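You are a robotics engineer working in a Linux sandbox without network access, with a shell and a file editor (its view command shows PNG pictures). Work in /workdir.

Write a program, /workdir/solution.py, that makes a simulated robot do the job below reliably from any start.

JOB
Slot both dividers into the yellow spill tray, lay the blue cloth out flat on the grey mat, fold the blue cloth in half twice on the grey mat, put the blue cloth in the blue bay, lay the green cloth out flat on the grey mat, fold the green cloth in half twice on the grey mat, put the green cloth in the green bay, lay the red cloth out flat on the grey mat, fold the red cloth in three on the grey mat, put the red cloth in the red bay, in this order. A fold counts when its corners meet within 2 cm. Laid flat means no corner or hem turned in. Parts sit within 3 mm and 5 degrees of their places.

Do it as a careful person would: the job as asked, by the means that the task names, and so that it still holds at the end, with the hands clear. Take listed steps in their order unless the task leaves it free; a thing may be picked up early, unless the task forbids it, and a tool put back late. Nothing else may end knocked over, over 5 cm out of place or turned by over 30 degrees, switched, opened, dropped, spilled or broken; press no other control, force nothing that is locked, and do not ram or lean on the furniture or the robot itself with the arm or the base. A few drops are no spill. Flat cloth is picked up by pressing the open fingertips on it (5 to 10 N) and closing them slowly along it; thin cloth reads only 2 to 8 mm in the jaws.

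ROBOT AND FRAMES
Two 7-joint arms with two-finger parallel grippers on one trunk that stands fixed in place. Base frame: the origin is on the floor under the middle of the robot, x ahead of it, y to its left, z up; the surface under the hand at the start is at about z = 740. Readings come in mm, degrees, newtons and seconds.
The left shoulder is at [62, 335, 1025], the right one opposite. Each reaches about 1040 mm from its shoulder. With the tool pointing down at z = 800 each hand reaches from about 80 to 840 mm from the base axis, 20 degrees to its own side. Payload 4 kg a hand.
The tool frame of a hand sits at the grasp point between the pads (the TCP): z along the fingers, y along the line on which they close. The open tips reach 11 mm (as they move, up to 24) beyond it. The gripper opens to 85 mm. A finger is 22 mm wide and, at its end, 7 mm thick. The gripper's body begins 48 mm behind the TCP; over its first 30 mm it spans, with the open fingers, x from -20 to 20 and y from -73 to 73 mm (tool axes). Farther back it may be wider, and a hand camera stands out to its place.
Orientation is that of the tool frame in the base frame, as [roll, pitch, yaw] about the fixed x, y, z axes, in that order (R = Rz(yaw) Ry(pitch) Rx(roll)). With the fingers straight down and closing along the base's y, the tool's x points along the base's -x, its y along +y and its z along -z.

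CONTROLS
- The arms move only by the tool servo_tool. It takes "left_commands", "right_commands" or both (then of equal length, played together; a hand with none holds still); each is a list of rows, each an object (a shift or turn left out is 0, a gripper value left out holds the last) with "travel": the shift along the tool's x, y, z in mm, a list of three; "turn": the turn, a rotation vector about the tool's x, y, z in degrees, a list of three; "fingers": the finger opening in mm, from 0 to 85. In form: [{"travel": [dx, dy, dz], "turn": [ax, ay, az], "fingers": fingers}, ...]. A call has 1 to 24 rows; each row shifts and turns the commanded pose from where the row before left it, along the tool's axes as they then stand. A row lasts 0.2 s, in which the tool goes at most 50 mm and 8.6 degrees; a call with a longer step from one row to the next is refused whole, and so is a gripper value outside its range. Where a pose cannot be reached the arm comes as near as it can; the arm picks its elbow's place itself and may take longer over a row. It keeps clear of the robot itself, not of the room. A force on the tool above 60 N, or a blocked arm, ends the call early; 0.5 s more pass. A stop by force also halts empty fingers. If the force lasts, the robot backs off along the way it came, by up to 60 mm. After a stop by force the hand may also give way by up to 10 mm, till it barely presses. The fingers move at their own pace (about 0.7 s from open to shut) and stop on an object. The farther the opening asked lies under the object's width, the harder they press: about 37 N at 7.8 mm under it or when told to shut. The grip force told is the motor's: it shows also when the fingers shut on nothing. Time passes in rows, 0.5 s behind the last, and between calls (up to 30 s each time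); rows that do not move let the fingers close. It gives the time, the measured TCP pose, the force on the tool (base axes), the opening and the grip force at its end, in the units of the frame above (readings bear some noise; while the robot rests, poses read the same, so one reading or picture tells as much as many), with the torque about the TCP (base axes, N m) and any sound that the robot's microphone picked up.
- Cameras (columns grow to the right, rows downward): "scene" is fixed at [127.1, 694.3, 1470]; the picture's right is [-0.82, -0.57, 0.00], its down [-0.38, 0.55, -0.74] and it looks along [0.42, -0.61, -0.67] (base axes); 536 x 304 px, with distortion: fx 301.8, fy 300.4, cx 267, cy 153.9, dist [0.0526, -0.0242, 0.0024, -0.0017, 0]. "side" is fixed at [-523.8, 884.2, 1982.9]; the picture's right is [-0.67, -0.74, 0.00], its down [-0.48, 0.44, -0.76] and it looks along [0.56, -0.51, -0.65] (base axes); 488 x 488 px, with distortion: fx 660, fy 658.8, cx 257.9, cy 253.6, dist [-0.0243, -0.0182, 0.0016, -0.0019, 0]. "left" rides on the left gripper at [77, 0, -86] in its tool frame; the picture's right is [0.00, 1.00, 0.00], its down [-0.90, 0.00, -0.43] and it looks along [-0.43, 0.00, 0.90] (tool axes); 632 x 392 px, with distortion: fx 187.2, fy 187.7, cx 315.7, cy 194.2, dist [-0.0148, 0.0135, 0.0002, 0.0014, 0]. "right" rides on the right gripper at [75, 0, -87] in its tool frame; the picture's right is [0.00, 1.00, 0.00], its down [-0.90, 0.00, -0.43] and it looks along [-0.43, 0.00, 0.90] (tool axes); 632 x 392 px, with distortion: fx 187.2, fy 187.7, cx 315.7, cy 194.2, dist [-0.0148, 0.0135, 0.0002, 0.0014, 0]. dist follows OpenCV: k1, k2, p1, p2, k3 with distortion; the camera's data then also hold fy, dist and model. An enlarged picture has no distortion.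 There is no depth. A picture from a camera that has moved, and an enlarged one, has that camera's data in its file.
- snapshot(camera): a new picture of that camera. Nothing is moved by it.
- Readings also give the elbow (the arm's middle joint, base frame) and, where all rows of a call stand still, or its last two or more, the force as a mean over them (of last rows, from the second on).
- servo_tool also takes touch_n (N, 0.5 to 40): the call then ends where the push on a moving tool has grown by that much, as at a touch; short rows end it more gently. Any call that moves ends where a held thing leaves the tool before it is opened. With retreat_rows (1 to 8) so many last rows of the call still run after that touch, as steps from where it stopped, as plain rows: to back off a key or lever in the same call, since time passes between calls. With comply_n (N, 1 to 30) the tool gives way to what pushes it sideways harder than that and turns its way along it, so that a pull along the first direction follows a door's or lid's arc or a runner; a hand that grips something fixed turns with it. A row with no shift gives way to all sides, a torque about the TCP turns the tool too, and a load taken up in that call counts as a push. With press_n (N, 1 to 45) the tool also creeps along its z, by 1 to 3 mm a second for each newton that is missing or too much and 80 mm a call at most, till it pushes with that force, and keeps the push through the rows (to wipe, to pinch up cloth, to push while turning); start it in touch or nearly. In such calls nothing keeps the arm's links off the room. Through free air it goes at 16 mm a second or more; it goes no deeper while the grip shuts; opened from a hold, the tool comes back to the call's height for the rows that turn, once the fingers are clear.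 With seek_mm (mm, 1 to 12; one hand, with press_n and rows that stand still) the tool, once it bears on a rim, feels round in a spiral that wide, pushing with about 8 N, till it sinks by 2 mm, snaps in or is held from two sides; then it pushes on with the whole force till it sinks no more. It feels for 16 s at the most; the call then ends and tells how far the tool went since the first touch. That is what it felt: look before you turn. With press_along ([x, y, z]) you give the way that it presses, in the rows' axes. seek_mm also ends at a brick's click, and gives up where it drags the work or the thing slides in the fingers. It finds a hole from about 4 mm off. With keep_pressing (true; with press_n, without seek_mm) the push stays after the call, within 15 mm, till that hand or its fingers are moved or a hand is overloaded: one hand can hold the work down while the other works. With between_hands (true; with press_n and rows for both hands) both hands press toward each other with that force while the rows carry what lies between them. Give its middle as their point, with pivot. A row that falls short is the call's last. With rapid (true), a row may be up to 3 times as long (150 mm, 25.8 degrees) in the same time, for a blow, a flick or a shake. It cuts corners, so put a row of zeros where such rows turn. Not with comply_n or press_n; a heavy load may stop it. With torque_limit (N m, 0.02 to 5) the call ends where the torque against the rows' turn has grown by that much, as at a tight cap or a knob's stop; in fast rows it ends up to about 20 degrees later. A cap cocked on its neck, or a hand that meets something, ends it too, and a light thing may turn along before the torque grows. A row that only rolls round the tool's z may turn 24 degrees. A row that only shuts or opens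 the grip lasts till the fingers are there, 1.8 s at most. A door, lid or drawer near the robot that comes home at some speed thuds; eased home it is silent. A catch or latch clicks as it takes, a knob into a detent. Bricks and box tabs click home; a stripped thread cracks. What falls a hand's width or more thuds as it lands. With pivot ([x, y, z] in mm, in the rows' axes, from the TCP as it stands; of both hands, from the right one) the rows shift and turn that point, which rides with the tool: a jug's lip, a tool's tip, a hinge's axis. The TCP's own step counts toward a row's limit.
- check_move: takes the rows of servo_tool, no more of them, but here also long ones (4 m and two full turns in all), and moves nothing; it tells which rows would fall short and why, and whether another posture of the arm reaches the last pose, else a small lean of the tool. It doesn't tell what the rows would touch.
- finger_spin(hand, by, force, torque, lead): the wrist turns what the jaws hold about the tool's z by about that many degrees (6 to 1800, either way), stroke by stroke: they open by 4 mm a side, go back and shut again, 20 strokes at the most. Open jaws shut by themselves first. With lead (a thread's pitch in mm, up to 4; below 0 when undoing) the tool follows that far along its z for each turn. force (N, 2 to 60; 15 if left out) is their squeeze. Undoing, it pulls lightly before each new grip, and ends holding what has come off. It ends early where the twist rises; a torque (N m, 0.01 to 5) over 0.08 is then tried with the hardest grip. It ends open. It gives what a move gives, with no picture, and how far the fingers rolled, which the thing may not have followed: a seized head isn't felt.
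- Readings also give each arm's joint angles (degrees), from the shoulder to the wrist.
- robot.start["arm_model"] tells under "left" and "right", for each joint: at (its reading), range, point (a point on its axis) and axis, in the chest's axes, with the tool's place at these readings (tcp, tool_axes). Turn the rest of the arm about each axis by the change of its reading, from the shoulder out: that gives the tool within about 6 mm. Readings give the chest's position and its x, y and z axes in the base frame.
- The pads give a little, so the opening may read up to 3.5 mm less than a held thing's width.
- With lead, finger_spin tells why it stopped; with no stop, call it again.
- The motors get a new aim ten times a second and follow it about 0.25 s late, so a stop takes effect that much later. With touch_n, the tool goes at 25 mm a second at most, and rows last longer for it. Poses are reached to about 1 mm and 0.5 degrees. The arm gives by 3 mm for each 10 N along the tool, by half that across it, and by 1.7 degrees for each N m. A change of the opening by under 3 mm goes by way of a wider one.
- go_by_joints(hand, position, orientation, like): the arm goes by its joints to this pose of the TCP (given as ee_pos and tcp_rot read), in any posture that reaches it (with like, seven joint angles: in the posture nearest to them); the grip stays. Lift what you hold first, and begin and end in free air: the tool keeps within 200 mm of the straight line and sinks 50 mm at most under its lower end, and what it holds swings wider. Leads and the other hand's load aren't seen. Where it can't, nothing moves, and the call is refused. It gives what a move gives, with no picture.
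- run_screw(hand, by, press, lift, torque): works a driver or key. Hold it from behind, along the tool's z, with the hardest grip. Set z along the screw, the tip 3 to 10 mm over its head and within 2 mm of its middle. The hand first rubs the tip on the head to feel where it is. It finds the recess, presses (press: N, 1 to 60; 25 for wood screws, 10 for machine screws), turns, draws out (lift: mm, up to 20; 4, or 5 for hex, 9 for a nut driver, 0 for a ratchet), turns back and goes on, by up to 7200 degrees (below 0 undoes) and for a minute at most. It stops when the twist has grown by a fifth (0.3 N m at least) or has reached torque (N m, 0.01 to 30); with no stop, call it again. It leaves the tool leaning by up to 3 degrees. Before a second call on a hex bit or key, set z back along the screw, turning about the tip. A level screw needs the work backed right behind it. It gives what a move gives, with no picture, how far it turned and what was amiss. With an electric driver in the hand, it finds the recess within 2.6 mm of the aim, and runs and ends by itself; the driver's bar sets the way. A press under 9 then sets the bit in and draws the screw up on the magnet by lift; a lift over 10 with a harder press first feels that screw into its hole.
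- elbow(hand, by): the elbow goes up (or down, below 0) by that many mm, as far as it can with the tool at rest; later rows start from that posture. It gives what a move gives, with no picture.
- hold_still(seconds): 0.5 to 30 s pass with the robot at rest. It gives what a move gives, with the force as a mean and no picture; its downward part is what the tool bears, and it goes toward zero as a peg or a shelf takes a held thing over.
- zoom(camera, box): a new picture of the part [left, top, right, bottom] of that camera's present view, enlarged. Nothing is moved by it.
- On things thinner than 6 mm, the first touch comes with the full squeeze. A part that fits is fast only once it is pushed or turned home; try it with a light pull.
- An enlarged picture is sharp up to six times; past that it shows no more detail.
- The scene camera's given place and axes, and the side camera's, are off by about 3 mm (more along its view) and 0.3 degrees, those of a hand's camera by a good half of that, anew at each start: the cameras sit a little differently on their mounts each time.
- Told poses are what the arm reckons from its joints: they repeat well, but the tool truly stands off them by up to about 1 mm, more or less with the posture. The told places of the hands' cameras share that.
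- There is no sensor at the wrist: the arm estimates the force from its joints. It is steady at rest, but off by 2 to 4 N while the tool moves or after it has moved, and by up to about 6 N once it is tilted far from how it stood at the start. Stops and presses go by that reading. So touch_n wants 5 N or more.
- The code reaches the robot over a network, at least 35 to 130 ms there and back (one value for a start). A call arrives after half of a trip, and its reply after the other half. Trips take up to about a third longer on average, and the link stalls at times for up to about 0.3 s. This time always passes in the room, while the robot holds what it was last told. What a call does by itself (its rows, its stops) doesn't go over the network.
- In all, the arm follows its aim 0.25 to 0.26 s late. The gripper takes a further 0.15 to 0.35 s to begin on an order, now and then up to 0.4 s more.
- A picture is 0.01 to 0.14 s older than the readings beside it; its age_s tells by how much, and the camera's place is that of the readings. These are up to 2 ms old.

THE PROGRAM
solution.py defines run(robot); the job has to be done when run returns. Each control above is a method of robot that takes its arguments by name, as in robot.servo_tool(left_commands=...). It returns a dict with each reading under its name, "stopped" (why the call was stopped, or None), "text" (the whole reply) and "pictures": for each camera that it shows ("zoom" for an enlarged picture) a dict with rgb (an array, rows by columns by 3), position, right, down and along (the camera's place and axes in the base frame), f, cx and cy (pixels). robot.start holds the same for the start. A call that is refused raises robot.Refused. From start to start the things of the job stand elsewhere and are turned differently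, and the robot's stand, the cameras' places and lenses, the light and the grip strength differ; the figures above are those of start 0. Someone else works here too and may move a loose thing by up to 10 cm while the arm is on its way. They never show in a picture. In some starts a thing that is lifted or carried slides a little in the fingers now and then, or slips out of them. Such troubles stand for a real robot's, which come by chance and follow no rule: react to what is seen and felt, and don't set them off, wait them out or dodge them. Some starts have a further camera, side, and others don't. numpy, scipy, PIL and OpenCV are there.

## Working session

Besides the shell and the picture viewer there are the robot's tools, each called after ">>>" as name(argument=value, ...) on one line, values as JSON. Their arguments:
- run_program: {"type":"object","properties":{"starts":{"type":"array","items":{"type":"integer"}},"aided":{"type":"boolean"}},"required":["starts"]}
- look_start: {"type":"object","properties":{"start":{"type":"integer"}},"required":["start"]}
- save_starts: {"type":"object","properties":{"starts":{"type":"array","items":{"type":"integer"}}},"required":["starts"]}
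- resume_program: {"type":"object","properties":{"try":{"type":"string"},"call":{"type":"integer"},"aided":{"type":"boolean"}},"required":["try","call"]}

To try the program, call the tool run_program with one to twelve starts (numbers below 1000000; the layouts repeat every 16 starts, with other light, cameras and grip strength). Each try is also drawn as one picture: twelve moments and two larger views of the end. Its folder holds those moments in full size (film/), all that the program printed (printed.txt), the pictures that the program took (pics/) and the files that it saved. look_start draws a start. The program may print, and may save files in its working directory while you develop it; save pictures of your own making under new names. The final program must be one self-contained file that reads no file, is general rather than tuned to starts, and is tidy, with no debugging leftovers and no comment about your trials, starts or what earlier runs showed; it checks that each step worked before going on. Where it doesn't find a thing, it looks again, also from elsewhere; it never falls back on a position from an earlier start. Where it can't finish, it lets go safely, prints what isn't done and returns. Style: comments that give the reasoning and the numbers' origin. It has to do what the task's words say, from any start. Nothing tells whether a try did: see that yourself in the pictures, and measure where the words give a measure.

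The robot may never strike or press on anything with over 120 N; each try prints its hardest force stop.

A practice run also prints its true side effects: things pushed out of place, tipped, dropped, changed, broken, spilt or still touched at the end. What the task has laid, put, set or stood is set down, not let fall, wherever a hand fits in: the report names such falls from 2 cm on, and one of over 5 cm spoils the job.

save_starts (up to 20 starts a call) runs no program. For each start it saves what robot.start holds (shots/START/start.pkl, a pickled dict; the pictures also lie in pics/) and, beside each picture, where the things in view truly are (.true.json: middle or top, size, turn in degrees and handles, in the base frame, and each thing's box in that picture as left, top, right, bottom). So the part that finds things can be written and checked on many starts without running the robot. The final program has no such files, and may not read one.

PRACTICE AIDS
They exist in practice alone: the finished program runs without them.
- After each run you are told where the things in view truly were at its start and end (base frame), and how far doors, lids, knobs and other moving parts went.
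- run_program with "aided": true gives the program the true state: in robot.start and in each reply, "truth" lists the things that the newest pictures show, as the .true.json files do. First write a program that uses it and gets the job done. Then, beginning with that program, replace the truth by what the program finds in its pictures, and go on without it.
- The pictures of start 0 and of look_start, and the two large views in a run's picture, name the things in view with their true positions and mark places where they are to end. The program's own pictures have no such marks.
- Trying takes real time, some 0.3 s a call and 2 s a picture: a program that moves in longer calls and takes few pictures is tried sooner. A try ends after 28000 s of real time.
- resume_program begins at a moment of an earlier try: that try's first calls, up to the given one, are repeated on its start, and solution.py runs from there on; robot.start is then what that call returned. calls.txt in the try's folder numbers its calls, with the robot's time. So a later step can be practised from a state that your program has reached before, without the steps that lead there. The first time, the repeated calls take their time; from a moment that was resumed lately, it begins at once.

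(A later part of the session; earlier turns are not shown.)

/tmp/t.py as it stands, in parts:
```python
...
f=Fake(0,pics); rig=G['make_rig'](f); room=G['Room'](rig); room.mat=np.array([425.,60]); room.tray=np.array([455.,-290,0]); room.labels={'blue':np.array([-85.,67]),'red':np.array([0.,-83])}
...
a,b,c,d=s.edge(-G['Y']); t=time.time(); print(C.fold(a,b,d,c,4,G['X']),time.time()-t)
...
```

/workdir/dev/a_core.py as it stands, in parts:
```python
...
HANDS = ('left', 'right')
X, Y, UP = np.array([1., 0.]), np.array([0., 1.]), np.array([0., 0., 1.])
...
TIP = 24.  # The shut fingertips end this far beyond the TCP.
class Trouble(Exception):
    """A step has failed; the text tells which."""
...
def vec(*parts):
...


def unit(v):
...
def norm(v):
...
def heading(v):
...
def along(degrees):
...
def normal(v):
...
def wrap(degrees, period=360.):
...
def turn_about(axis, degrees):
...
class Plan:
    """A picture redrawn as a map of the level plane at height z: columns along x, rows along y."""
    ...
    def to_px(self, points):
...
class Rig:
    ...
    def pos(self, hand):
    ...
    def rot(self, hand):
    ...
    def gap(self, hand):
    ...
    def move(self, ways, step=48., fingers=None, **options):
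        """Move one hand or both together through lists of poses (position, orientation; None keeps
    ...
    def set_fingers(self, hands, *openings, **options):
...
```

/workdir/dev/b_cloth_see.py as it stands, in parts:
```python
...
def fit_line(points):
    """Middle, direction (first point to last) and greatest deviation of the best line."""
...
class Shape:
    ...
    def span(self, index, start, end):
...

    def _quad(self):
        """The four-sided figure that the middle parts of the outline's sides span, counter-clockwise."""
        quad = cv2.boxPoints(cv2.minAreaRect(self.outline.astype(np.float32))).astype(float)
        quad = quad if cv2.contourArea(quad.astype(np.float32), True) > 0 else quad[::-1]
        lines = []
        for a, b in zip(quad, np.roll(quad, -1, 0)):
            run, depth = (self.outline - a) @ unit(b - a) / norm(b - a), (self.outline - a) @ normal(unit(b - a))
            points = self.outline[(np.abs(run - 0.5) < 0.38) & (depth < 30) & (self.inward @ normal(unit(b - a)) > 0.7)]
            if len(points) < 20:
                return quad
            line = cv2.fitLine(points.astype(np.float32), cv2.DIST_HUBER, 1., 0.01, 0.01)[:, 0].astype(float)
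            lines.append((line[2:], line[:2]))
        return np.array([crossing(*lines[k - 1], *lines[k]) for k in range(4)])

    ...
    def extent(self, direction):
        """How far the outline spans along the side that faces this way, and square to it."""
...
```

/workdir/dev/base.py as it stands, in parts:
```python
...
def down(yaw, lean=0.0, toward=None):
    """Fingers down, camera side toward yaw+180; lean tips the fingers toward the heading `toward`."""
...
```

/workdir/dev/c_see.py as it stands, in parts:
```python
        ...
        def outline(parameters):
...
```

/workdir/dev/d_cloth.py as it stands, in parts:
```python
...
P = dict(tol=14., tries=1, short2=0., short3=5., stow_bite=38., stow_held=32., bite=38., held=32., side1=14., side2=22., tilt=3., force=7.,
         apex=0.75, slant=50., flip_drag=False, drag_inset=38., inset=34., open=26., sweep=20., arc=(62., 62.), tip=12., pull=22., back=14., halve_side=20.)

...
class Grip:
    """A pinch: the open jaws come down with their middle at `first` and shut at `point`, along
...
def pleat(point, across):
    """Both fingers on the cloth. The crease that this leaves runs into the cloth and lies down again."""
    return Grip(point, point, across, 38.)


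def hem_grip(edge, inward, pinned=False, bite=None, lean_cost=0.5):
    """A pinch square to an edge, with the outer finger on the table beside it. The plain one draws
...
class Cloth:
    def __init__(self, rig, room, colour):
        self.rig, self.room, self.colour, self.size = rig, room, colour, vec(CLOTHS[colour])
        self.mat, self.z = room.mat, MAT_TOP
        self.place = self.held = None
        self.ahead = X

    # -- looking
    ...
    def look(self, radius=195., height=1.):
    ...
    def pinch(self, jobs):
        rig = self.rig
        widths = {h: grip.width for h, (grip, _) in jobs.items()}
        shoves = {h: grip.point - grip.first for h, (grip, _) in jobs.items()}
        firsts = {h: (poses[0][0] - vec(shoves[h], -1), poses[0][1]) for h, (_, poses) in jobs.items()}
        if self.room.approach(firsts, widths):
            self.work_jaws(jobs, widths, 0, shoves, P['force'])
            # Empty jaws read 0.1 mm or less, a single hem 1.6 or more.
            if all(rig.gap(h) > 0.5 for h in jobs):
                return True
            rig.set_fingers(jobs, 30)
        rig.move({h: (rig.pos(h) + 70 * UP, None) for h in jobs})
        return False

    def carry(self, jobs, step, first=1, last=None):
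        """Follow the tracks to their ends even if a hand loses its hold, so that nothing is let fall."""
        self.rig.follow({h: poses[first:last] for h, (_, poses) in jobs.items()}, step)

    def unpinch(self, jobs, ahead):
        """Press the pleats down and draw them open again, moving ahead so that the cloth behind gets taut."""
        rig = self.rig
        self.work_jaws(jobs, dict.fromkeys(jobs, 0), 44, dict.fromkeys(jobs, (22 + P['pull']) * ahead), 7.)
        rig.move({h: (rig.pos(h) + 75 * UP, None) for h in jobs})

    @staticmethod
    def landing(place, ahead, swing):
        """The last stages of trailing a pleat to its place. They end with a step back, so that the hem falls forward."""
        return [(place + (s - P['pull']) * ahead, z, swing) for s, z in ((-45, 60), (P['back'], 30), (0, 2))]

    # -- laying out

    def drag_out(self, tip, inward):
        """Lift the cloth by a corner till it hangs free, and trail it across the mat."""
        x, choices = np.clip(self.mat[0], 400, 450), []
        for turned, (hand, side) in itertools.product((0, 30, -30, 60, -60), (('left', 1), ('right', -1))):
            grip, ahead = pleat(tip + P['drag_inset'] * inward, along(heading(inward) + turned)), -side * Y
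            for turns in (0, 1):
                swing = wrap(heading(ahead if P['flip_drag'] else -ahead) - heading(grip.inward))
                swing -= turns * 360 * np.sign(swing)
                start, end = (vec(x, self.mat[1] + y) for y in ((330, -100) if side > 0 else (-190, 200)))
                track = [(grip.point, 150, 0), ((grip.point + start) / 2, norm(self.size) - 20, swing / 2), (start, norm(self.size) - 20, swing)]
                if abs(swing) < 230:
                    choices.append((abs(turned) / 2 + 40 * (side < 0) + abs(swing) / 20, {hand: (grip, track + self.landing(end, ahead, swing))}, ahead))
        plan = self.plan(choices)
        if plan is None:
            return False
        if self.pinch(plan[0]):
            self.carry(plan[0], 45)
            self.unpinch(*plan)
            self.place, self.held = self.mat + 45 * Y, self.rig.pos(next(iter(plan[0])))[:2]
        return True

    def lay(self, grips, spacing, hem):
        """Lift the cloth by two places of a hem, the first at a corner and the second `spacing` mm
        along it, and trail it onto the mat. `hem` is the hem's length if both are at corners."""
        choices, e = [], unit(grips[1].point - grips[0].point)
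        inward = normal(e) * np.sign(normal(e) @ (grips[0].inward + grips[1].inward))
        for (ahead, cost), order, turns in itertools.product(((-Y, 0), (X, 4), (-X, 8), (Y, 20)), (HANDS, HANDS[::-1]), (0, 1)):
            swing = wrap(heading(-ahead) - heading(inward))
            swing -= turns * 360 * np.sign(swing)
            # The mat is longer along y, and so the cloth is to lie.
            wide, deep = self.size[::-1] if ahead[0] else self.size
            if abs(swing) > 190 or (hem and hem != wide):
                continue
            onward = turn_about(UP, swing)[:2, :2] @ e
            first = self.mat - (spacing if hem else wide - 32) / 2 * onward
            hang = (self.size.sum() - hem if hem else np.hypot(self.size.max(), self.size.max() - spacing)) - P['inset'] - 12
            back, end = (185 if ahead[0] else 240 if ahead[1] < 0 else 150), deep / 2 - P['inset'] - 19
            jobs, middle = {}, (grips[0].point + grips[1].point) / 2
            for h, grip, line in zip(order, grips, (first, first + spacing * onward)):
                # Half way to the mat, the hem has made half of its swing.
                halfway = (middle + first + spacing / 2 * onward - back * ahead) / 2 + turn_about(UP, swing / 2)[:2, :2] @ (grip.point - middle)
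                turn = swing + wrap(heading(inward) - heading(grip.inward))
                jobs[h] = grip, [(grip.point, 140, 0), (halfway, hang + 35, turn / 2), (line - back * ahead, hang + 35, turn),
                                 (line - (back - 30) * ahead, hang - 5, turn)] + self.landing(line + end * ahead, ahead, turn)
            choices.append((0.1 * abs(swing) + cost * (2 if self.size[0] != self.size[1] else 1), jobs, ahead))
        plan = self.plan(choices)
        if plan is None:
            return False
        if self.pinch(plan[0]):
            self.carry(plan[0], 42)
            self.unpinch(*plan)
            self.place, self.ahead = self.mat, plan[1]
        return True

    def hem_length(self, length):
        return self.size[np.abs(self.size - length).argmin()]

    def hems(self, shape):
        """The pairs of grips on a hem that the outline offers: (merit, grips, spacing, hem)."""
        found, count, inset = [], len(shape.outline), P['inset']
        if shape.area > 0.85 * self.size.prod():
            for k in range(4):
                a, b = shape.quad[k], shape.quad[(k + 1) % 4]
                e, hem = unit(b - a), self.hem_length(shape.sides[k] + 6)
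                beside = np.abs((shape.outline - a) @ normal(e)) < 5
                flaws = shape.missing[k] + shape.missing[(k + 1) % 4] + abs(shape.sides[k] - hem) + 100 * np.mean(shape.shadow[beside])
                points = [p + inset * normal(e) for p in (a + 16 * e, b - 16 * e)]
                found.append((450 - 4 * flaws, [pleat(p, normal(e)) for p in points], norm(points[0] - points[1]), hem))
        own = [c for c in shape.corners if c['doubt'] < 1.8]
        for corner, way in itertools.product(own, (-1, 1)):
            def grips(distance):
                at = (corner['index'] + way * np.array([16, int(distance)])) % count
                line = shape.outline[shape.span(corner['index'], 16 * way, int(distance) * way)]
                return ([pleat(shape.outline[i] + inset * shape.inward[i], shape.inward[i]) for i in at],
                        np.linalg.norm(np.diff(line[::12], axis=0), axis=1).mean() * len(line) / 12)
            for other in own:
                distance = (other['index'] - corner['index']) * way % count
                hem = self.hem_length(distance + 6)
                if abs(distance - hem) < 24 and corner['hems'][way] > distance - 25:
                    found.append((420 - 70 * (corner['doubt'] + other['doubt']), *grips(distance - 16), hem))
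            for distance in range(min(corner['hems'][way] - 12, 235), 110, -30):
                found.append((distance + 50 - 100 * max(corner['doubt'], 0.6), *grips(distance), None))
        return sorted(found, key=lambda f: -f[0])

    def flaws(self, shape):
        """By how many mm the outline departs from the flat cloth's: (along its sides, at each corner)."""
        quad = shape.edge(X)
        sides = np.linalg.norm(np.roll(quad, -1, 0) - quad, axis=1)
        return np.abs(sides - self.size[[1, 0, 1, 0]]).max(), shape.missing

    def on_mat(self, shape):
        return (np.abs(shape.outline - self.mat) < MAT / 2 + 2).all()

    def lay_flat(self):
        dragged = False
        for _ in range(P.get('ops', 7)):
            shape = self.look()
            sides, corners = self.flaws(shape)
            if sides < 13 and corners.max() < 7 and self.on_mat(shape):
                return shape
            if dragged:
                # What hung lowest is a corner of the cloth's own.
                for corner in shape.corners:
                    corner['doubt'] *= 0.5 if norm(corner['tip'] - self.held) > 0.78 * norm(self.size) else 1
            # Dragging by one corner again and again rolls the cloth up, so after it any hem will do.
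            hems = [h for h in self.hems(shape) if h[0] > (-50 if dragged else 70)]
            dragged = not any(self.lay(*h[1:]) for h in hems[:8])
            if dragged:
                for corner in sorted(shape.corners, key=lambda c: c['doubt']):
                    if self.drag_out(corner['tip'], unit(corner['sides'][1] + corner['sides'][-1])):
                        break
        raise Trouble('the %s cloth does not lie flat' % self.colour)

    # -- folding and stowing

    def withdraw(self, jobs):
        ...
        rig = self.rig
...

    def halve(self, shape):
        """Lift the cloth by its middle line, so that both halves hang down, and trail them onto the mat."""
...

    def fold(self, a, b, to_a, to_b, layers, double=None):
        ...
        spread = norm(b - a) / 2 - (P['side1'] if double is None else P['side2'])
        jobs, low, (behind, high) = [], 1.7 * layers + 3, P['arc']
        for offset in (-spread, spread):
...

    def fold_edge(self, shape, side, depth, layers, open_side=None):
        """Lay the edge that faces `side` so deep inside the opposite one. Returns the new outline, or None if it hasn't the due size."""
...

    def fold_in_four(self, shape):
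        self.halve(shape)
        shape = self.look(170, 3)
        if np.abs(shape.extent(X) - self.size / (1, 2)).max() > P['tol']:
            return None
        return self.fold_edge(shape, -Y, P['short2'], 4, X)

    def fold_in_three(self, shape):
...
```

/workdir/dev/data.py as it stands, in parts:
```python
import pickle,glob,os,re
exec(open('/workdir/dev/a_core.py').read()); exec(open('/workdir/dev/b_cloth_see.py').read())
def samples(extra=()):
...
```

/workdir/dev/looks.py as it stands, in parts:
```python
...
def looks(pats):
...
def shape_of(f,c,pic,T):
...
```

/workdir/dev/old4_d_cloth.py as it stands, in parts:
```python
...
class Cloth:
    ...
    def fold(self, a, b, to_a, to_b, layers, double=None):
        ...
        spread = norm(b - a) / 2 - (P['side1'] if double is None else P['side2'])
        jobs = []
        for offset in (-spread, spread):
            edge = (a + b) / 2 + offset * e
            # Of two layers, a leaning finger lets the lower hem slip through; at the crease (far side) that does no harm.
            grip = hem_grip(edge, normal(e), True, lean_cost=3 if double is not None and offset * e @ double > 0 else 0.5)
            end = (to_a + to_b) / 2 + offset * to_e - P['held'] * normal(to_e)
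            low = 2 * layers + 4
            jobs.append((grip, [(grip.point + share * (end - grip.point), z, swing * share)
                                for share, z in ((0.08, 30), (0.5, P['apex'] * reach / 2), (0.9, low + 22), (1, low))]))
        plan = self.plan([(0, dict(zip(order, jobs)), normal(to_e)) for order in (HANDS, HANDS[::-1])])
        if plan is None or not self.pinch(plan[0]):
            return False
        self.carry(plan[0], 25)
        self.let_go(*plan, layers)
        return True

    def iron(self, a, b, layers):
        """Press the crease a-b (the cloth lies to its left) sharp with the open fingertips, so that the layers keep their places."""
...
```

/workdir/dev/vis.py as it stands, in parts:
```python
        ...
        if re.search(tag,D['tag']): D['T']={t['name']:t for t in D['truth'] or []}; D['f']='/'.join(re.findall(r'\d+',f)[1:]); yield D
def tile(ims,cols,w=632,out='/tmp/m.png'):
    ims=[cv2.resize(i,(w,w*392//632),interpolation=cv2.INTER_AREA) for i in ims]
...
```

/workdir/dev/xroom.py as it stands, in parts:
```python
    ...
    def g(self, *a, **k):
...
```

```bash
cd /workdir && cp dev/d_cloth.py dev/old5_d_cloth.py
python3 - <<'EOF'
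s=open('/workdir/dev/d_cloth.py').read()
a=s.index("    def unpinch(self"); b=s.index("    def flaws(self")
new='''    @staticmethod
    def landing(hem, ahead, swing, layers, slant):
        """The stages of a track that put a held hem down at `hem`; see set_down."""
        low, end, (behind, high) = 1.7 * layers + 3, hem - P['held'] * ahead, P['arc']
        return [(end, low, swing), (end + P['sweep'] * ahead, low, swing)] + [
            (hem - (P['tip'] + s) * ahead, low + z, swing, lean, heading(-ahead)) for s, z, lean in (
                (0.4 * behind, 0.6 * high, 0.5 * P['slant']), (behind, high, P['slant']), (0.3 * behind, 0.45 * high, slant), (0, 0, slant))]

    def set_down(self, jobs):
        """The pinch has doubled the hem over, and the cloth keeps that crease. So the jaws open, stand the
        flap up, take it anew, bend it the other way and put it down."""
        rig = self.rig
        rig.set_fingers(jobs, P['open'])
        self.carry(jobs, 7, -5, -4)
        rig.set_fingers(jobs, 0)
        self.carry(jobs, 25, -4, -2)
        self.carry(jobs, 25, -2)
        self.withdraw(jobs)

    def withdraw(self, jobs, opening=14):
        """Open a little and draw the fingers back along themselves, then up."""
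        rig = self.rig
        rig.set_fingers(jobs, opening)
        rig.move({h: [(rig.pos(h) - 28 * rig.rot(h)[:, 2] + z * UP, None) for z in (0, 60)] for h in jobs}, step=25)

    # -- laying out

    def drag_out(self, grip):
        """Lift the cloth by a corner till it hangs free, and trail it across the mat."""
        x, choices = np.clip(self.mat[0], 400, 450), []
        for turned, (hand, side) in itertools.product((0, 30, -30, 60, -60), (('left', 1), ('right', -1))):
            grip_ = pleat(grip.point, along(heading(grip.inward) + turned))
            swing = wrap(90 - heading(grip_.inward), 180)
            path = ((330, norm(self.size)), (30, 90), (-100, 8)) if side > 0 else ((-150, norm(self.size) + 10), (90, 100), (220, 8))
            track = [(grip.point, 150, 0)] + [(vec(x, self.mat[1] + y), z, swing) for y, z in path]
            choices.append((abs(turned) / 2 + 40 * (side < 0), {hand: (grip_, track)}, -side * Y))
        plan = self.plan(choices)
        if plan and self.pinch(plan[0]):
            self.carry(plan[0], 45)
            self.withdraw(plan[0], 36)
            self.place, self.ahead = self.mat + 60 * Y, plan[1]
        return plan is not None

    def stretch(self, jobs, most):
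        """Move the hands apart till the cloth is taut between them. Returns their spacing."""
        rig = self.rig
        a, b = ((rig.pos(h) + TIP * rig.rot(h)[:, 2])[:2] for h in jobs)
        out = dict(zip(jobs, (unit(a - b), unit(b - a))))
        # The force reads up to 4 N off while the arm moves.
        rig.move({h: (rig.pos(h) + vec(out[h], 0) * (most - norm(a - b)) / 2, None) for h in jobs}, step=4, touch_n=6)
        a, b = ((rig.pos(h) + TIP * rig.rot(h)[:, 2])[:2] for h in jobs)
        return norm(a - b) - P['slack']

    def lay(self, grips, spacing, hem):
        """Lift the cloth by two grips, the first at a corner and the second some `spacing` mm away along the
        cloth, and trail it onto the mat. `hem` is the length of the hem if they are at its ends and it lies straight.
        The cloth is turned over by this, so that the pinched hem ends on top."""
        choices, chord = [], grips[1].point - grips[0].point
        inward = normal(unit(chord)) * (1 if normal(chord) @ (grips[0].inward + grips[1].inward) > 0 else -1)
        crosswise = spacing > self.size.max()
        for (ahead, cost), order, turns in itertools.product(((X, 0), (-X, 8), (-Y, -4)), (HANDS, HANDS[::-1]), (0, 1)):
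            swing = wrap(heading(ahead) - heading(inward))
            swing -= turns * 360 * np.sign(swing)
            # The mat is longer along y, and so the cloth is to lie.
            wide, deep = self.size[::-1] if ahead[0] else self.size
            if abs(swing) > 190 or (hem and hem != wide) or (crosswise and ahead[1]):
                continue
            onward = turn_about(UP, swing)[:2, :2] @ unit(chord)
            middle = self.mat + 40 * crosswise * Y - max(wide - 28 - spacing, 0) * (not hem) / 2 * onward
            deep = norm(self.size) / 2 + 25 if crosswise else deep
            hang = (deep if hem or crosswise else np.hypot(self.size.max(), self.size.max() - spacing)) - 25
            start = middle - (deep / 2 + (55 if ahead[0] > 0 else 25 if ahead[0] else 110)) * ahead
            jobs, centre = {}, grips[0].point + chord / 2
            for h, grip, side in zip(order, grips, (-0.5, 0.5)):
                turn = swing + wrap(heading(inward) - heading(grip.inward)) * (not crosswise)
                line, end = side * spacing * onward, middle + deep / 2 * ahead
                # Half way to the mat, the hem has made half of its swing.
                jobs[h] = grip, [(grip.point, 140, 0), ((centre + start) / 2 + turn_about(UP, swing / 2)[:2, :2] @ (side * chord), hang + 30, turn / 2),
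                                 (start + side * norm(chord) * onward, hang + 30, turn), (start + line + 20 * ahead, hang - 5, turn),
                                 (end + line - 100 * ahead, 50, turn), (end + line - 60 * ahead, 20, turn)
                                 ] + self.landing(end + line, ahead, turn, 1, P['lay_slant'])[:1 if crosswise else None]
                grip.slant_cost = 20
            choices.append((0.1 * abs(swing) + cost, jobs, (ahead, onward)))
        plan = self.plan(choices)
        if plan and self.pinch(plan[0]):
            jobs, (self.ahead, onward) = plan
            self.carry(jobs, 42, 1, 4)
            if not hem:
                more = self.stretch(jobs, min(spacing + 110, norm(self.size))) - spacing
                # The hand on the tray's side keeps clear of it.
                shift = max(more - 30, 0) / 2 * Y * abs(onward[1])
                jobs = {h: (grip, [(pos + vec(side * more * onward + shift, 0), rot) for pos, rot in poses])
                        for side, (h, (grip, poses)) in zip((-0.5, 0.5), jobs.items())}
            self.carry(jobs, 42, 4, 8)
            self.withdraw(jobs, 36) if crosswise else self.set_down(jobs)
            self.place = self.mat
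        return plan is not None

    def hem_length(self, length):
        return self.size[np.abs(self.size - length).argmin()]

    def offers(self, shape):
        """The ways to take hold that the outline offers, best first: (merit, grips, spacing, hem)."""
        found, count = [], len(shape.outline)

        def grip_at(index):
            return hem_grip(shape.outline[index % count], shape.inward[index % count])

        if shape.area > 0.85 * self.size.prod():
            for k in range(4):
                a, b = shape.quad[k], shape.quad[(k + 1) % 4]
                e, hem = unit(b - a), self.hem_length(shape.sides[k] + 6)
                beside = np.abs((shape.outline - a) @ normal(e)) < 5
                flaws = shape.missing[k] + shape.missing[(k + 1) % 4] + abs(shape.sides[k] - hem) + 100 * np.mean(shape.shadow[beside])
                points = [shape.outline[np.linalg.norm(shape.outline - p, axis=1).argmin()] for p in (a + 15 * e, b - 15 * e)]
                found.append((400 - 4 * flaws, [hem_grip(p, normal(e)) for p in points], norm(points[0] - points[1]), hem))
        # What hung lowest, and so lies hindmost, is a corner of the cloth's own.
        rear = (shape.outline @ self.ahead).min() + 25 if self.ahead is not None else -np.inf
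        own = [1 / (1 + (c['doubt'] * (0.5 if c['tip'] @ self.ahead_or_x() < rear else 0.8)) ** 3) for c in shape.corners]
        for (corner, trust), way in itertools.product(zip(shape.corners, own), (-1, 1)):
            first = grip_at(corner['index'] + 14 * way)
            for distance in range(min(corner['hems'][way] - 10, 225), 115, -30):
                second = grip_at(corner['index'] + distance * way)
                found.append((trust * (distance - 45), [first, second], norm(second.point - first.point), None))
            for other, other_trust in zip(shape.corners, own):
                second, distance = grip_at(other['index'] - 14 * way), (other['index'] - corner['index']) * way % count
                apart, hem = norm(second.point - first.point), self.hem_length(distance + 6)
                if way > 0 and distance < count / 2 and 100 < apart < self.size.max() - 20:
                    straight = abs(distance - hem) < 20 and corner['hems'][way] > distance - 25 and apart > hem - 45
                    found.append((trust * other_trust * (330 if straight else 220), [first, second],
                                  apart if straight else max(apart, self.size.min() - 28), hem if straight else None))
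        # The two ends of a long narrow shape are opposite corners; hung by them, the cloth opens to a triangle.
        points = shape.outline[::4]
        a, b = (points[i] for i in divmod(int(np.linalg.norm(points[:, None] - points, axis=2).argmax()), len(points)))
        if norm(b - a) > 0.6 * norm(self.size):
            ends = [(p, unit(points[np.linalg.norm(points - p, axis=1) < 45].mean(0) - p)) for p in (a, b)]
            found.append((70, [pleat(p + 18 * inward, inward) for p, inward in ends], norm(self.size) - 40, None))
        for corner, trust in zip(shape.corners, own):
            inward = unit(corner['sides'][1] + corner['sides'][-1])
            found.append((45 * trust, [pleat(corner['tip'] + 18 * inward, inward)], None, None))
        return sorted(found, key=lambda f: -f[0] * 0.5 ** sum(norm(g.point - p) < 15 for g in f[1] for p in self.missed))

    def ahead_or_x(self):
        return X if self.ahead is None else self.ahead

'''
s=s[:a]+new+s[b:]
a=s.index("    def lay_flat(self"); b=s.index("    def halve(self")
s=s[:a]+'''    def lay_flat(self):
        for _ in range(P.get('ops', 14)):
            shape = self.look()
            sides, corners = self.flaws(shape)
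            if sides < 13 and corners.max() < 7 and self.on_mat(shape):
                return shape
            for _, grips, spacing, hem in self.offers(shape):
                if self.lay(grips, spacing, hem) if spacing else self.drag_out(*grips):
                    break
        raise Trouble('the %s cloth does not lie flat' % self.colour)

    # -- folding and stowing

'''+s[b:]
a=s.index("        jobs, low, (behind, high) = []"); b=s.index("    def fold_edge(self")
s=s[:a]+'''        jobs = []
        for offset in (-spread, spread):
            edge, target = (a + b) / 2 + offset * e, (to_a + to_b) / 2 + offset * to_e
            # Of two layers, a leaning finger lets the lower hem slip through; at the crease (far side) that does no harm.
            grip = hem_grip(edge, normal(e), True, lean_cost=3 if double is not None and offset * e @ double > 0 else 0.5)
            grip.slant_cost = 30 if double is not None and offset * e @ double < 0 else 80
            track = [(grip.point + share * (target - P['held'] * ahead - grip.point), z, swing * share)
                     for share, z in ((0.08, 30), (0.5, P['apex'] * reach / 2), (0.9, 1.7 * layers + 25))]
            jobs.append((grip, track + self.landing(target, ahead, swing, layers, P['fold_slant'])))
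        plan = self.plan([(0, dict(zip(order, jobs)), None) for order in (HANDS, HANDS[::-1])])
        if plan is None or not self.pinch(plan[0]):
            return False
        self.carry(plan[0], 25, 1, 5)
        self.set_down(plan[0])
        return True

'''+s[b:]
s=s.replace('''        self.halve(shape)
        shape = self.look(170, 3)
        if np.abs(shape.extent(X) - self.size / (1, 2)).max() > P['tol']:
            return None
        return self.fold_edge(shape, -Y, P['short2'], 4, X)
''','''        if P['halve']:
            self.halve(shape)
            shape, open_side = self.look(170, 3), X
            if np.abs(shape.extent(X) - self.size / (1, 2)).max() > P['tol']:
                return None
        else:
            open_side = X * np.sign(self.room.labels[self.colour][0])
            shape = self.fold_edge(shape, -open_side, 0, 2)
        return shape and self.fold_edge(shape, -Y, P['short2'], 4, open_side)
''')
s=s.replace("        self.place = self.held = None\n        self.ahead = X\n","        self.place = self.ahead = None\n        self.missed = []\n")
s=s.replace("slant=50., flip_drag=False, drag_inset=38., inset=34.,","slant=50., lay_slant=15., fold_slant=35., slack=8., halve=False,").replace(" pull=22., back=14.,","")
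s=s.replace("return Grip(point, point, across, 38.)","return Grip(point, point, across, 42.)")
s=s.replace('''            if all(rig.gap(h) > 0.5 for h in jobs):
                return True
            rig.set_fingers(jobs, 30)
''','''            if all(rig.gap(h) > 0.5 for h in jobs):
                self.missed = []
                return True
            self.missed += [grip.point for h, (grip, _) in jobs.items() if rig.gap(h) <= 0.5]
            rig.set_fingers(jobs, 30)
        else:
            self.missed += [grip.point for grip, _ in jobs.values()]
''')
open('/workdir/dev/d_cloth.py','w').write(s)
EOF
cat dev/fake.py; cat /tmp/t.py; cat dev/xlib.py | head -40
```

```text
# kinematic stand-in for catching crashes: replays stored pictures
import pickle,sys,os,glob,numpy as np
from scipy.spatial.transform import Rotation as Ro
class Refused(Exception): pass
class Fake:
    Refused=Refused
    def __init__(s,n,pics):
        s.start=pickle.load(open(f'/workdir/shots/{n}/start.pkl','rb')); s.pics=[pickle.load(open(p,'rb')) for p in pics]; s.k=0
        s.start['truth']=s.pics[0]['truth']+[t for f in glob.glob(f'/workdir/shots/{n}/pics/*.true.json') for t in __import__('json').load(open(f))['things']]
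        s.r={k:v for k,v in s.start.items() if k not in('pictures','truth')}; s.r['text']=''
    def servo_tool(s,left_commands=None,right_commands=None,**k):
        s.r=dict(s.r)
        for h,rows in(('left',left_commands),('right',right_commands)):
            if not rows: continue
            assert len(rows)<=24
            p=np.array(s.r[h+'_ee_pos']);R=Ro.from_euler('xyz',s.r[h+'_tcp_rot'],degrees=True)
            for w in rows:
                t=np.array(w.get('travel',[0,0,0.]));u=np.array(w.get('turn',[0,0,0.]))
                assert np.linalg.norm(t)<=50 and np.linalg.norm(u)<=8.6,(t,u)
                p=p+R.apply(t);R=R*Ro.from_rotvec(u,degrees=True)
                if 'fingers' in w: s.r[h+'_finger_gap']=max(w['fingers'],2)
            s.r[h+'_ee_pos']=p.tolist();s.r[h+'_tcp_rot']=R.as_euler('xyz',degrees=True).tolist()
        return s.r
    def go_by_joints(s,hand,position,orientation,like):
        s.r=dict(s.r);s.r[hand+'_ee_pos']=position;s.r[hand+'_tcp_rot']=orientation;s.r[hand+'_joint angles']=like;return s.r
    def zoom(s,camera,box):
        D=s.pics[min(s.k,len(s.pics)-1)];s.k+=1
        return dict(s.r,pictures={'zoom':D['pic']},truth=D['truth'])
    def snapshot(s,camera): return dict(s.r,pictures={camera:s.start['pictures'][camera]})
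if __name__=='__main__':
    os.chdir('/tmp'); os.makedirs('fake_start1',exist_ok=True); os.chdir('fake_start1')
    G={}; exec(open('/workdir/solution.py').read(),G); G['run'](Fake(int(sys.argv[1]),['/workdir/'+p for p in sys.argv[2:]]))
import sys,os; sys.path.insert(0,'/workdir/dev')
from fake import *
import time
os.chdir('/tmp'); os.makedirs('fake_start0',exist_ok=True); os.chdir('fake_start0')
G={}; exec(open('/workdir/solution.py').read(),G)
pics=['/workdir/runs/032_start0/p%03d.pkl'%k for k in (119,134,152)]
f=Fake(0,pics); rig=G['make_rig'](f); room=G['Room'](rig); room.mat=np.array([425.,60]); room.tray=np.array([455.,-290,0]); room.labels={'blue':np.array([-85.,67]),'red':np.array([0.,-83])}
G['CUR'][0]=None
C=G['Cloth'](rig,room,'blue'); C.place=room.mat
s=C.look(); 
for name,fn in (('lay',lambda: C.lay(*C.hems(s)[0][1:])),('drag',lambda: C.drag_out(s.corners[0]['tip'],G['unit'](s.centre-s.corners[0]['tip']))),('halve',lambda: C.halve(s))):
    t=time.time(); print(name,fn(),time.time()-t)
s=C.look(); G['peek']=lambda *a,**k:0
a,b,c,d=s.edge(-G['Y']); t=time.time(); print(C.fold(a,b,d,c,4,G['X']),time.time()-t)
s=C.look(); print(C.slide_in(s))
def grasp_pose(rig, h, xy, closing, z, prefer=None):
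    out = rig.outward(h, xy)
    prefer = out if prefer is None else prefer
    side = prefer + wrap(closing + 90 - prefer, 180)
    for lean in (0, 6, 12, 18, 24, 30):
        rot = hand_down(side, lean, out)
        pos = vec(xy, z) - 24 * rot[:, 2]
        if rig.reaches(h, pos, rot): return pos, rot
    raise Trouble('reach')
def pinch(rig, spec, width=40, force=7, prefer={}, z=741, lean=None):
    G = {h: grasp_pose(rig, h, xy, c, z, prefer.get(h)) for h, (xy, c) in spec.items()}
    if lean:
        G = {h: (p + 24 * r[:, 2] - 24 * (tipped(*lean) @ r)[:, 2] + [0, 0, 11 * np.sin(np.radians(abs(lean[0])))], tipped(*lean) @ r) for h, (p, r) in G.items()}
    rig.move({h: [(vec(p[:2], max(830, min(rig.pos(h)[2], 880))), r), (p + [0, 0, 2], r)] for h, (p, r) in G.items()}, fingers=width)
    rig.set_fingers(spec, *[width] * 6, press_n=force)
    rig.play({h: [{'fingers': 0., 'travel': [0, 0, .01]}] + [{'travel': [0, 0, .01]}] * 4 for h in spec}, press_n=force)
def look(rig, c, X, half=190, h='left'):
    o = 'right' if h == 'left' else 'left'
    rig.move({h: rig.view_pose(h, X, 400, 0), o: (vec(X[0], X[1] - 280 * (1 if o == 'right' else -1), 930), hand_down(0))}, fingers=85)
    p = rig.close_up(h, ring(X, half, 741)); K = tc(c); log(c, K.tolist(), TRUTH[c + ' cloth']['lies_open'], TRUTH[c + ' cloth']['top_z'], 'edges', np.linalg.norm(K - np.roll(K, 1, 0), axis=1))
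    return p
def intool(rig, c, hs):
    K = tc(c)
    log('   corner in tool', *['%s %s' % (h, rig.rot(h).T @ (K[np.argmin(np.linalg.norm(K - rig.pos(h), axis=1))] - rig.pos(h))) for h in hs])
def startno(): return int(re.findall(r'\d+', os.getcwd())[-1])
```

```bash
cd /workdir && python3 - <<'EOF'
s=open('/workdir/dev/d_cloth.py').read()
s=s.replace('''        rear = (shape.outline @ self.ahead).min() + 25 if self.ahead is not None else -np.inf
        own = [1 / (1 + (c['doubt'] * (0.5 if c['tip'] @ self.ahead_or_x() < rear else 0.8)) ** 3) for c in shape.corners]
''','''        rear = (shape.outline @ self.ahead).min() + 25 * norm(self.ahead)
        own = [1 / (1 + (c['doubt'] * (0.5 if c['tip'] @ self.ahead < rear else 0.8)) ** 3) for c in shape.corners]
''').replace('''    def ahead_or_x(self):
        return X if self.ahead is None else self.ahead

''','').replace("self.place = self.ahead = None\n","self.place, self.ahead = None, np.zeros(2)\n")
open('/workdir/dev/d_cloth.py','w').write(s)
EOF
cat > dev/offers.py <<'EOF'
# offers.py cols size pattern [from to] -> top offer drawn on each look picture with open < .85
exec(open('/workdir/dev/looks.py').read()); exec(open('/workdir/dev/d_cloth.py').read())
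cols,size=int(sys.argv[1]),int(sys.argv[2]); L=[l for l in looks([sys.argv[3]]) if l[4][l[2]+' cloth']['lies_open']<.85]
print(len(L)); L=L[eval('slice(%s)'%sys.argv[4])]; ims=[]
class Rm: mat=None
for f,name,c,pic,T in L:
    s,K=shape_of(f,c,pic,T); C=Cloth(None,Rm,c)
    if name.startswith('single'): C.ahead=-Y
    pl=Plan(pic,s.centre-190,s.centre+190,742,380/size); im=np.ascontiguousarray((pl.rgb*pl.seen[...,None])[:size,:size].transpose(1,0,2)[::-1,::-1,::-1])
    q=lambda p:(int(size-1-pl.to_px(p)[1]),int(size-1-pl.to_px(p)[0]))
    for k,p in enumerate(K): cv2.circle(im,q(p),5,(0,255,255),1)
    for k in s.corners: cv2.putText(im,'%.1f'%k['doubt'],q(k['tip']),0,.4,(255,255,255),1)
    O=C.offers(s)
    for (m,g,sp,hem),col in list(zip(O,((0,0,255),(255,0,255))))[::-1]:
        cv2.line(im,q(g[0].point),q(g[-1].point),col,1)
        for x in g: cv2.line(im,q(x.point-20*x.inward),q(x.point+20*x.inward),col,2)
    t='%s %s m%d s%s %s'%(f.split('start')[-1][:-4],name,O[0][0],O[0][2] and int(O[0][2]),O[0][3] or '')
    cv2.putText(im,t,(3,14),0,0.45,(0,0,0),3);cv2.putText(im,t,(3,14),0,0.45,(255,255,255),1); ims.append(im)
m=np.zeros(((len(ims)+cols-1)//cols*size,cols*size,3),np.uint8)
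for k,i in enumerate(ims): m[k//cols*size:k//cols*size+i.shape[0],k%cols*size:k%cols*size+i.shape[1]]=i
cv2.imwrite('/tmp/m.png',m)
EOF
time python3 dev/offers.py 7 280 '032*' 0,126,3
```

```text
125
real	0m22.482s
user	0m20.369s
sys	0m2.598s
```

View /tmp/m.png

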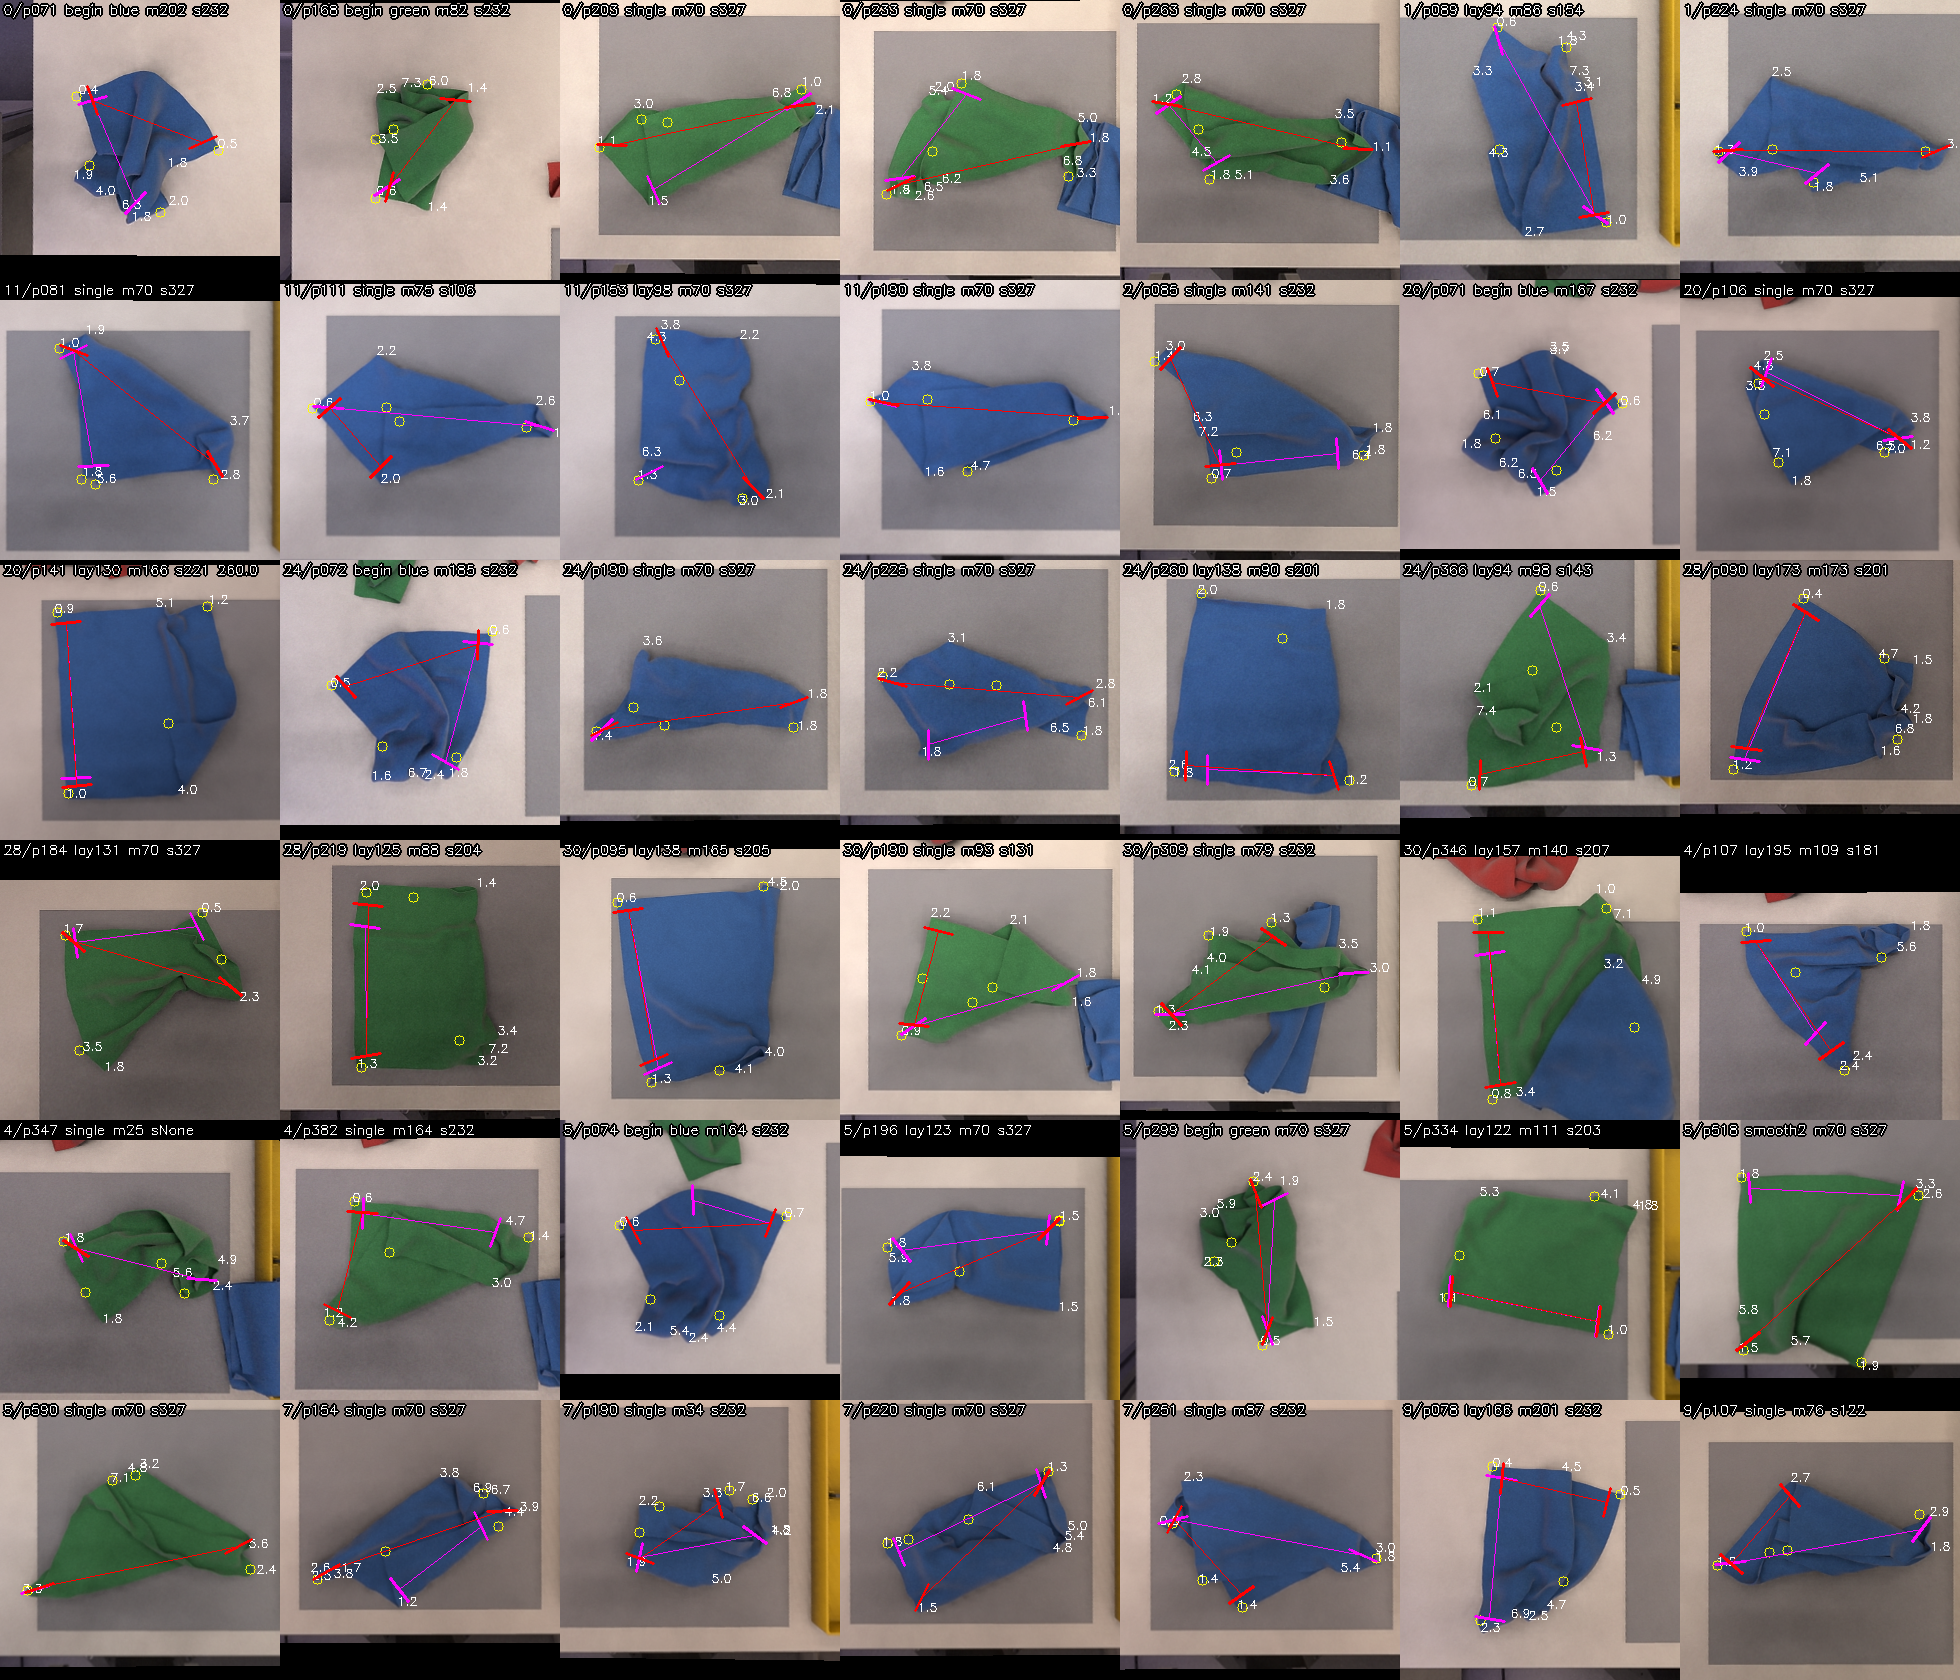

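```bash
cd /workdir && python3 - <<'EOF'
s=open('/workdir/dev/d_cloth.py').read()
a=s.index("        # What hung lowest"); b=s.index("        # The two ends of a long")
s=s[:a]+'''        # A long straight side is likely a hem if it casts little shadow, ends at a right angle, and hung lowest and so lies hindmost.
        for start, length, angles in shape.straights():
            side = shape.span(start, 0, length)
            ends = [15 + 35 / np.tan(np.radians(np.clip(angle, 35, 90))) for angle in angles]
            grips = [grip_at(start + int(ends[0])), grip_at(start + length - int(ends[1]))][::1 if abs(angles[0] - 90) < abs(angles[1] - 90) else -1]
            trust = (0.85 + 0.25 * shape.inward[side].mean(0) @ self.ahead) / (1 + (np.mean(shape.shadow[side]) / 0.16) ** 2)
            trust /= 1 + (np.abs(vec(angles) - 90).min() / 25) ** 2
            spacing = norm(grips[1].point - grips[0].point)
            if 115 < spacing and length < self.size.max() + 12:
                found.append((trust * (spacing - 40), grips, spacing, None))
        # Any two corners of the cloth's own will do, whatever lies between them.
        rear = (shape.outline @ self.ahead).min() + 25 * norm(self.ahead)
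        own = [1 / (1 + (c['doubt'] * (0.6 if c['tip'] @ self.ahead < rear else 0.85)) ** 3) for c in shape.corners]
        for (corner, trust), (other, other_trust) in itertools.permutations(zip(shape.corners, own), 2):
            grips, length = [grip_at(corner['index'] + 14), grip_at(other['index'] - 14)], (other['index'] - corner['index']) % count
            apart, hem = norm(grips[1].point - grips[0].point), self.hem_length(length + 6)
            if length < count / 2 and 110 < apart < self.size.max() - 20:
                straight = abs(length - hem) < 20 and apart > hem - 42
                found.append((trust * other_trust * (300 if straight else 200), grips,
                              apart if straight else max(apart, self.size.min() - 28), hem if straight else None))
'''+s[b:]
s=s.replace("found.append((70, [pleat(p + 18","found.append((70 if shape.area < 0.48 * self.size.prod() else 30, [pleat(p + 18")
open('/workdir/dev/d_cloth.py','w').write(s)
s=open('/workdir/dev/b_cloth_see.py').read()
s=s.replace('''    def _quad(self):''','''    def straights(self):
        """The nearly straight stretches of the outline, as (first index, length, the inner angles at both ends)."""
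        count, found = len(self.outline), []
        for start, end in itertools.permutations([c['index'] for c in self.corners], 2):
            length = (end - start) % count
            if 130 < length < count / 2:
                _, direction, bow = fit_line(self.outline[self.span(start, 12, length - 12)])
                beyond = (self.outline[(start - 45) % count] - self.outline[start], self.outline[(end + 45) % count] - self.outline[end])
                if bow < 9 and norm(self.outline[end] - self.outline[start]) > length - 14:
                    found.append((start, length, [abs(wrap(heading(v) - heading(w * direction))) for v, w in zip(beyond, (1, -1))]))
        return found

    def _quad(self):''')
open('/workdir/dev/b_cloth_see.py','w').write(s)
EOF
time python3 dev/offers.py 7 280 '032*' 1,126,3
```

```text
125
real	0m20.960s
user	0m19.280s
sys	0m2.447s
```

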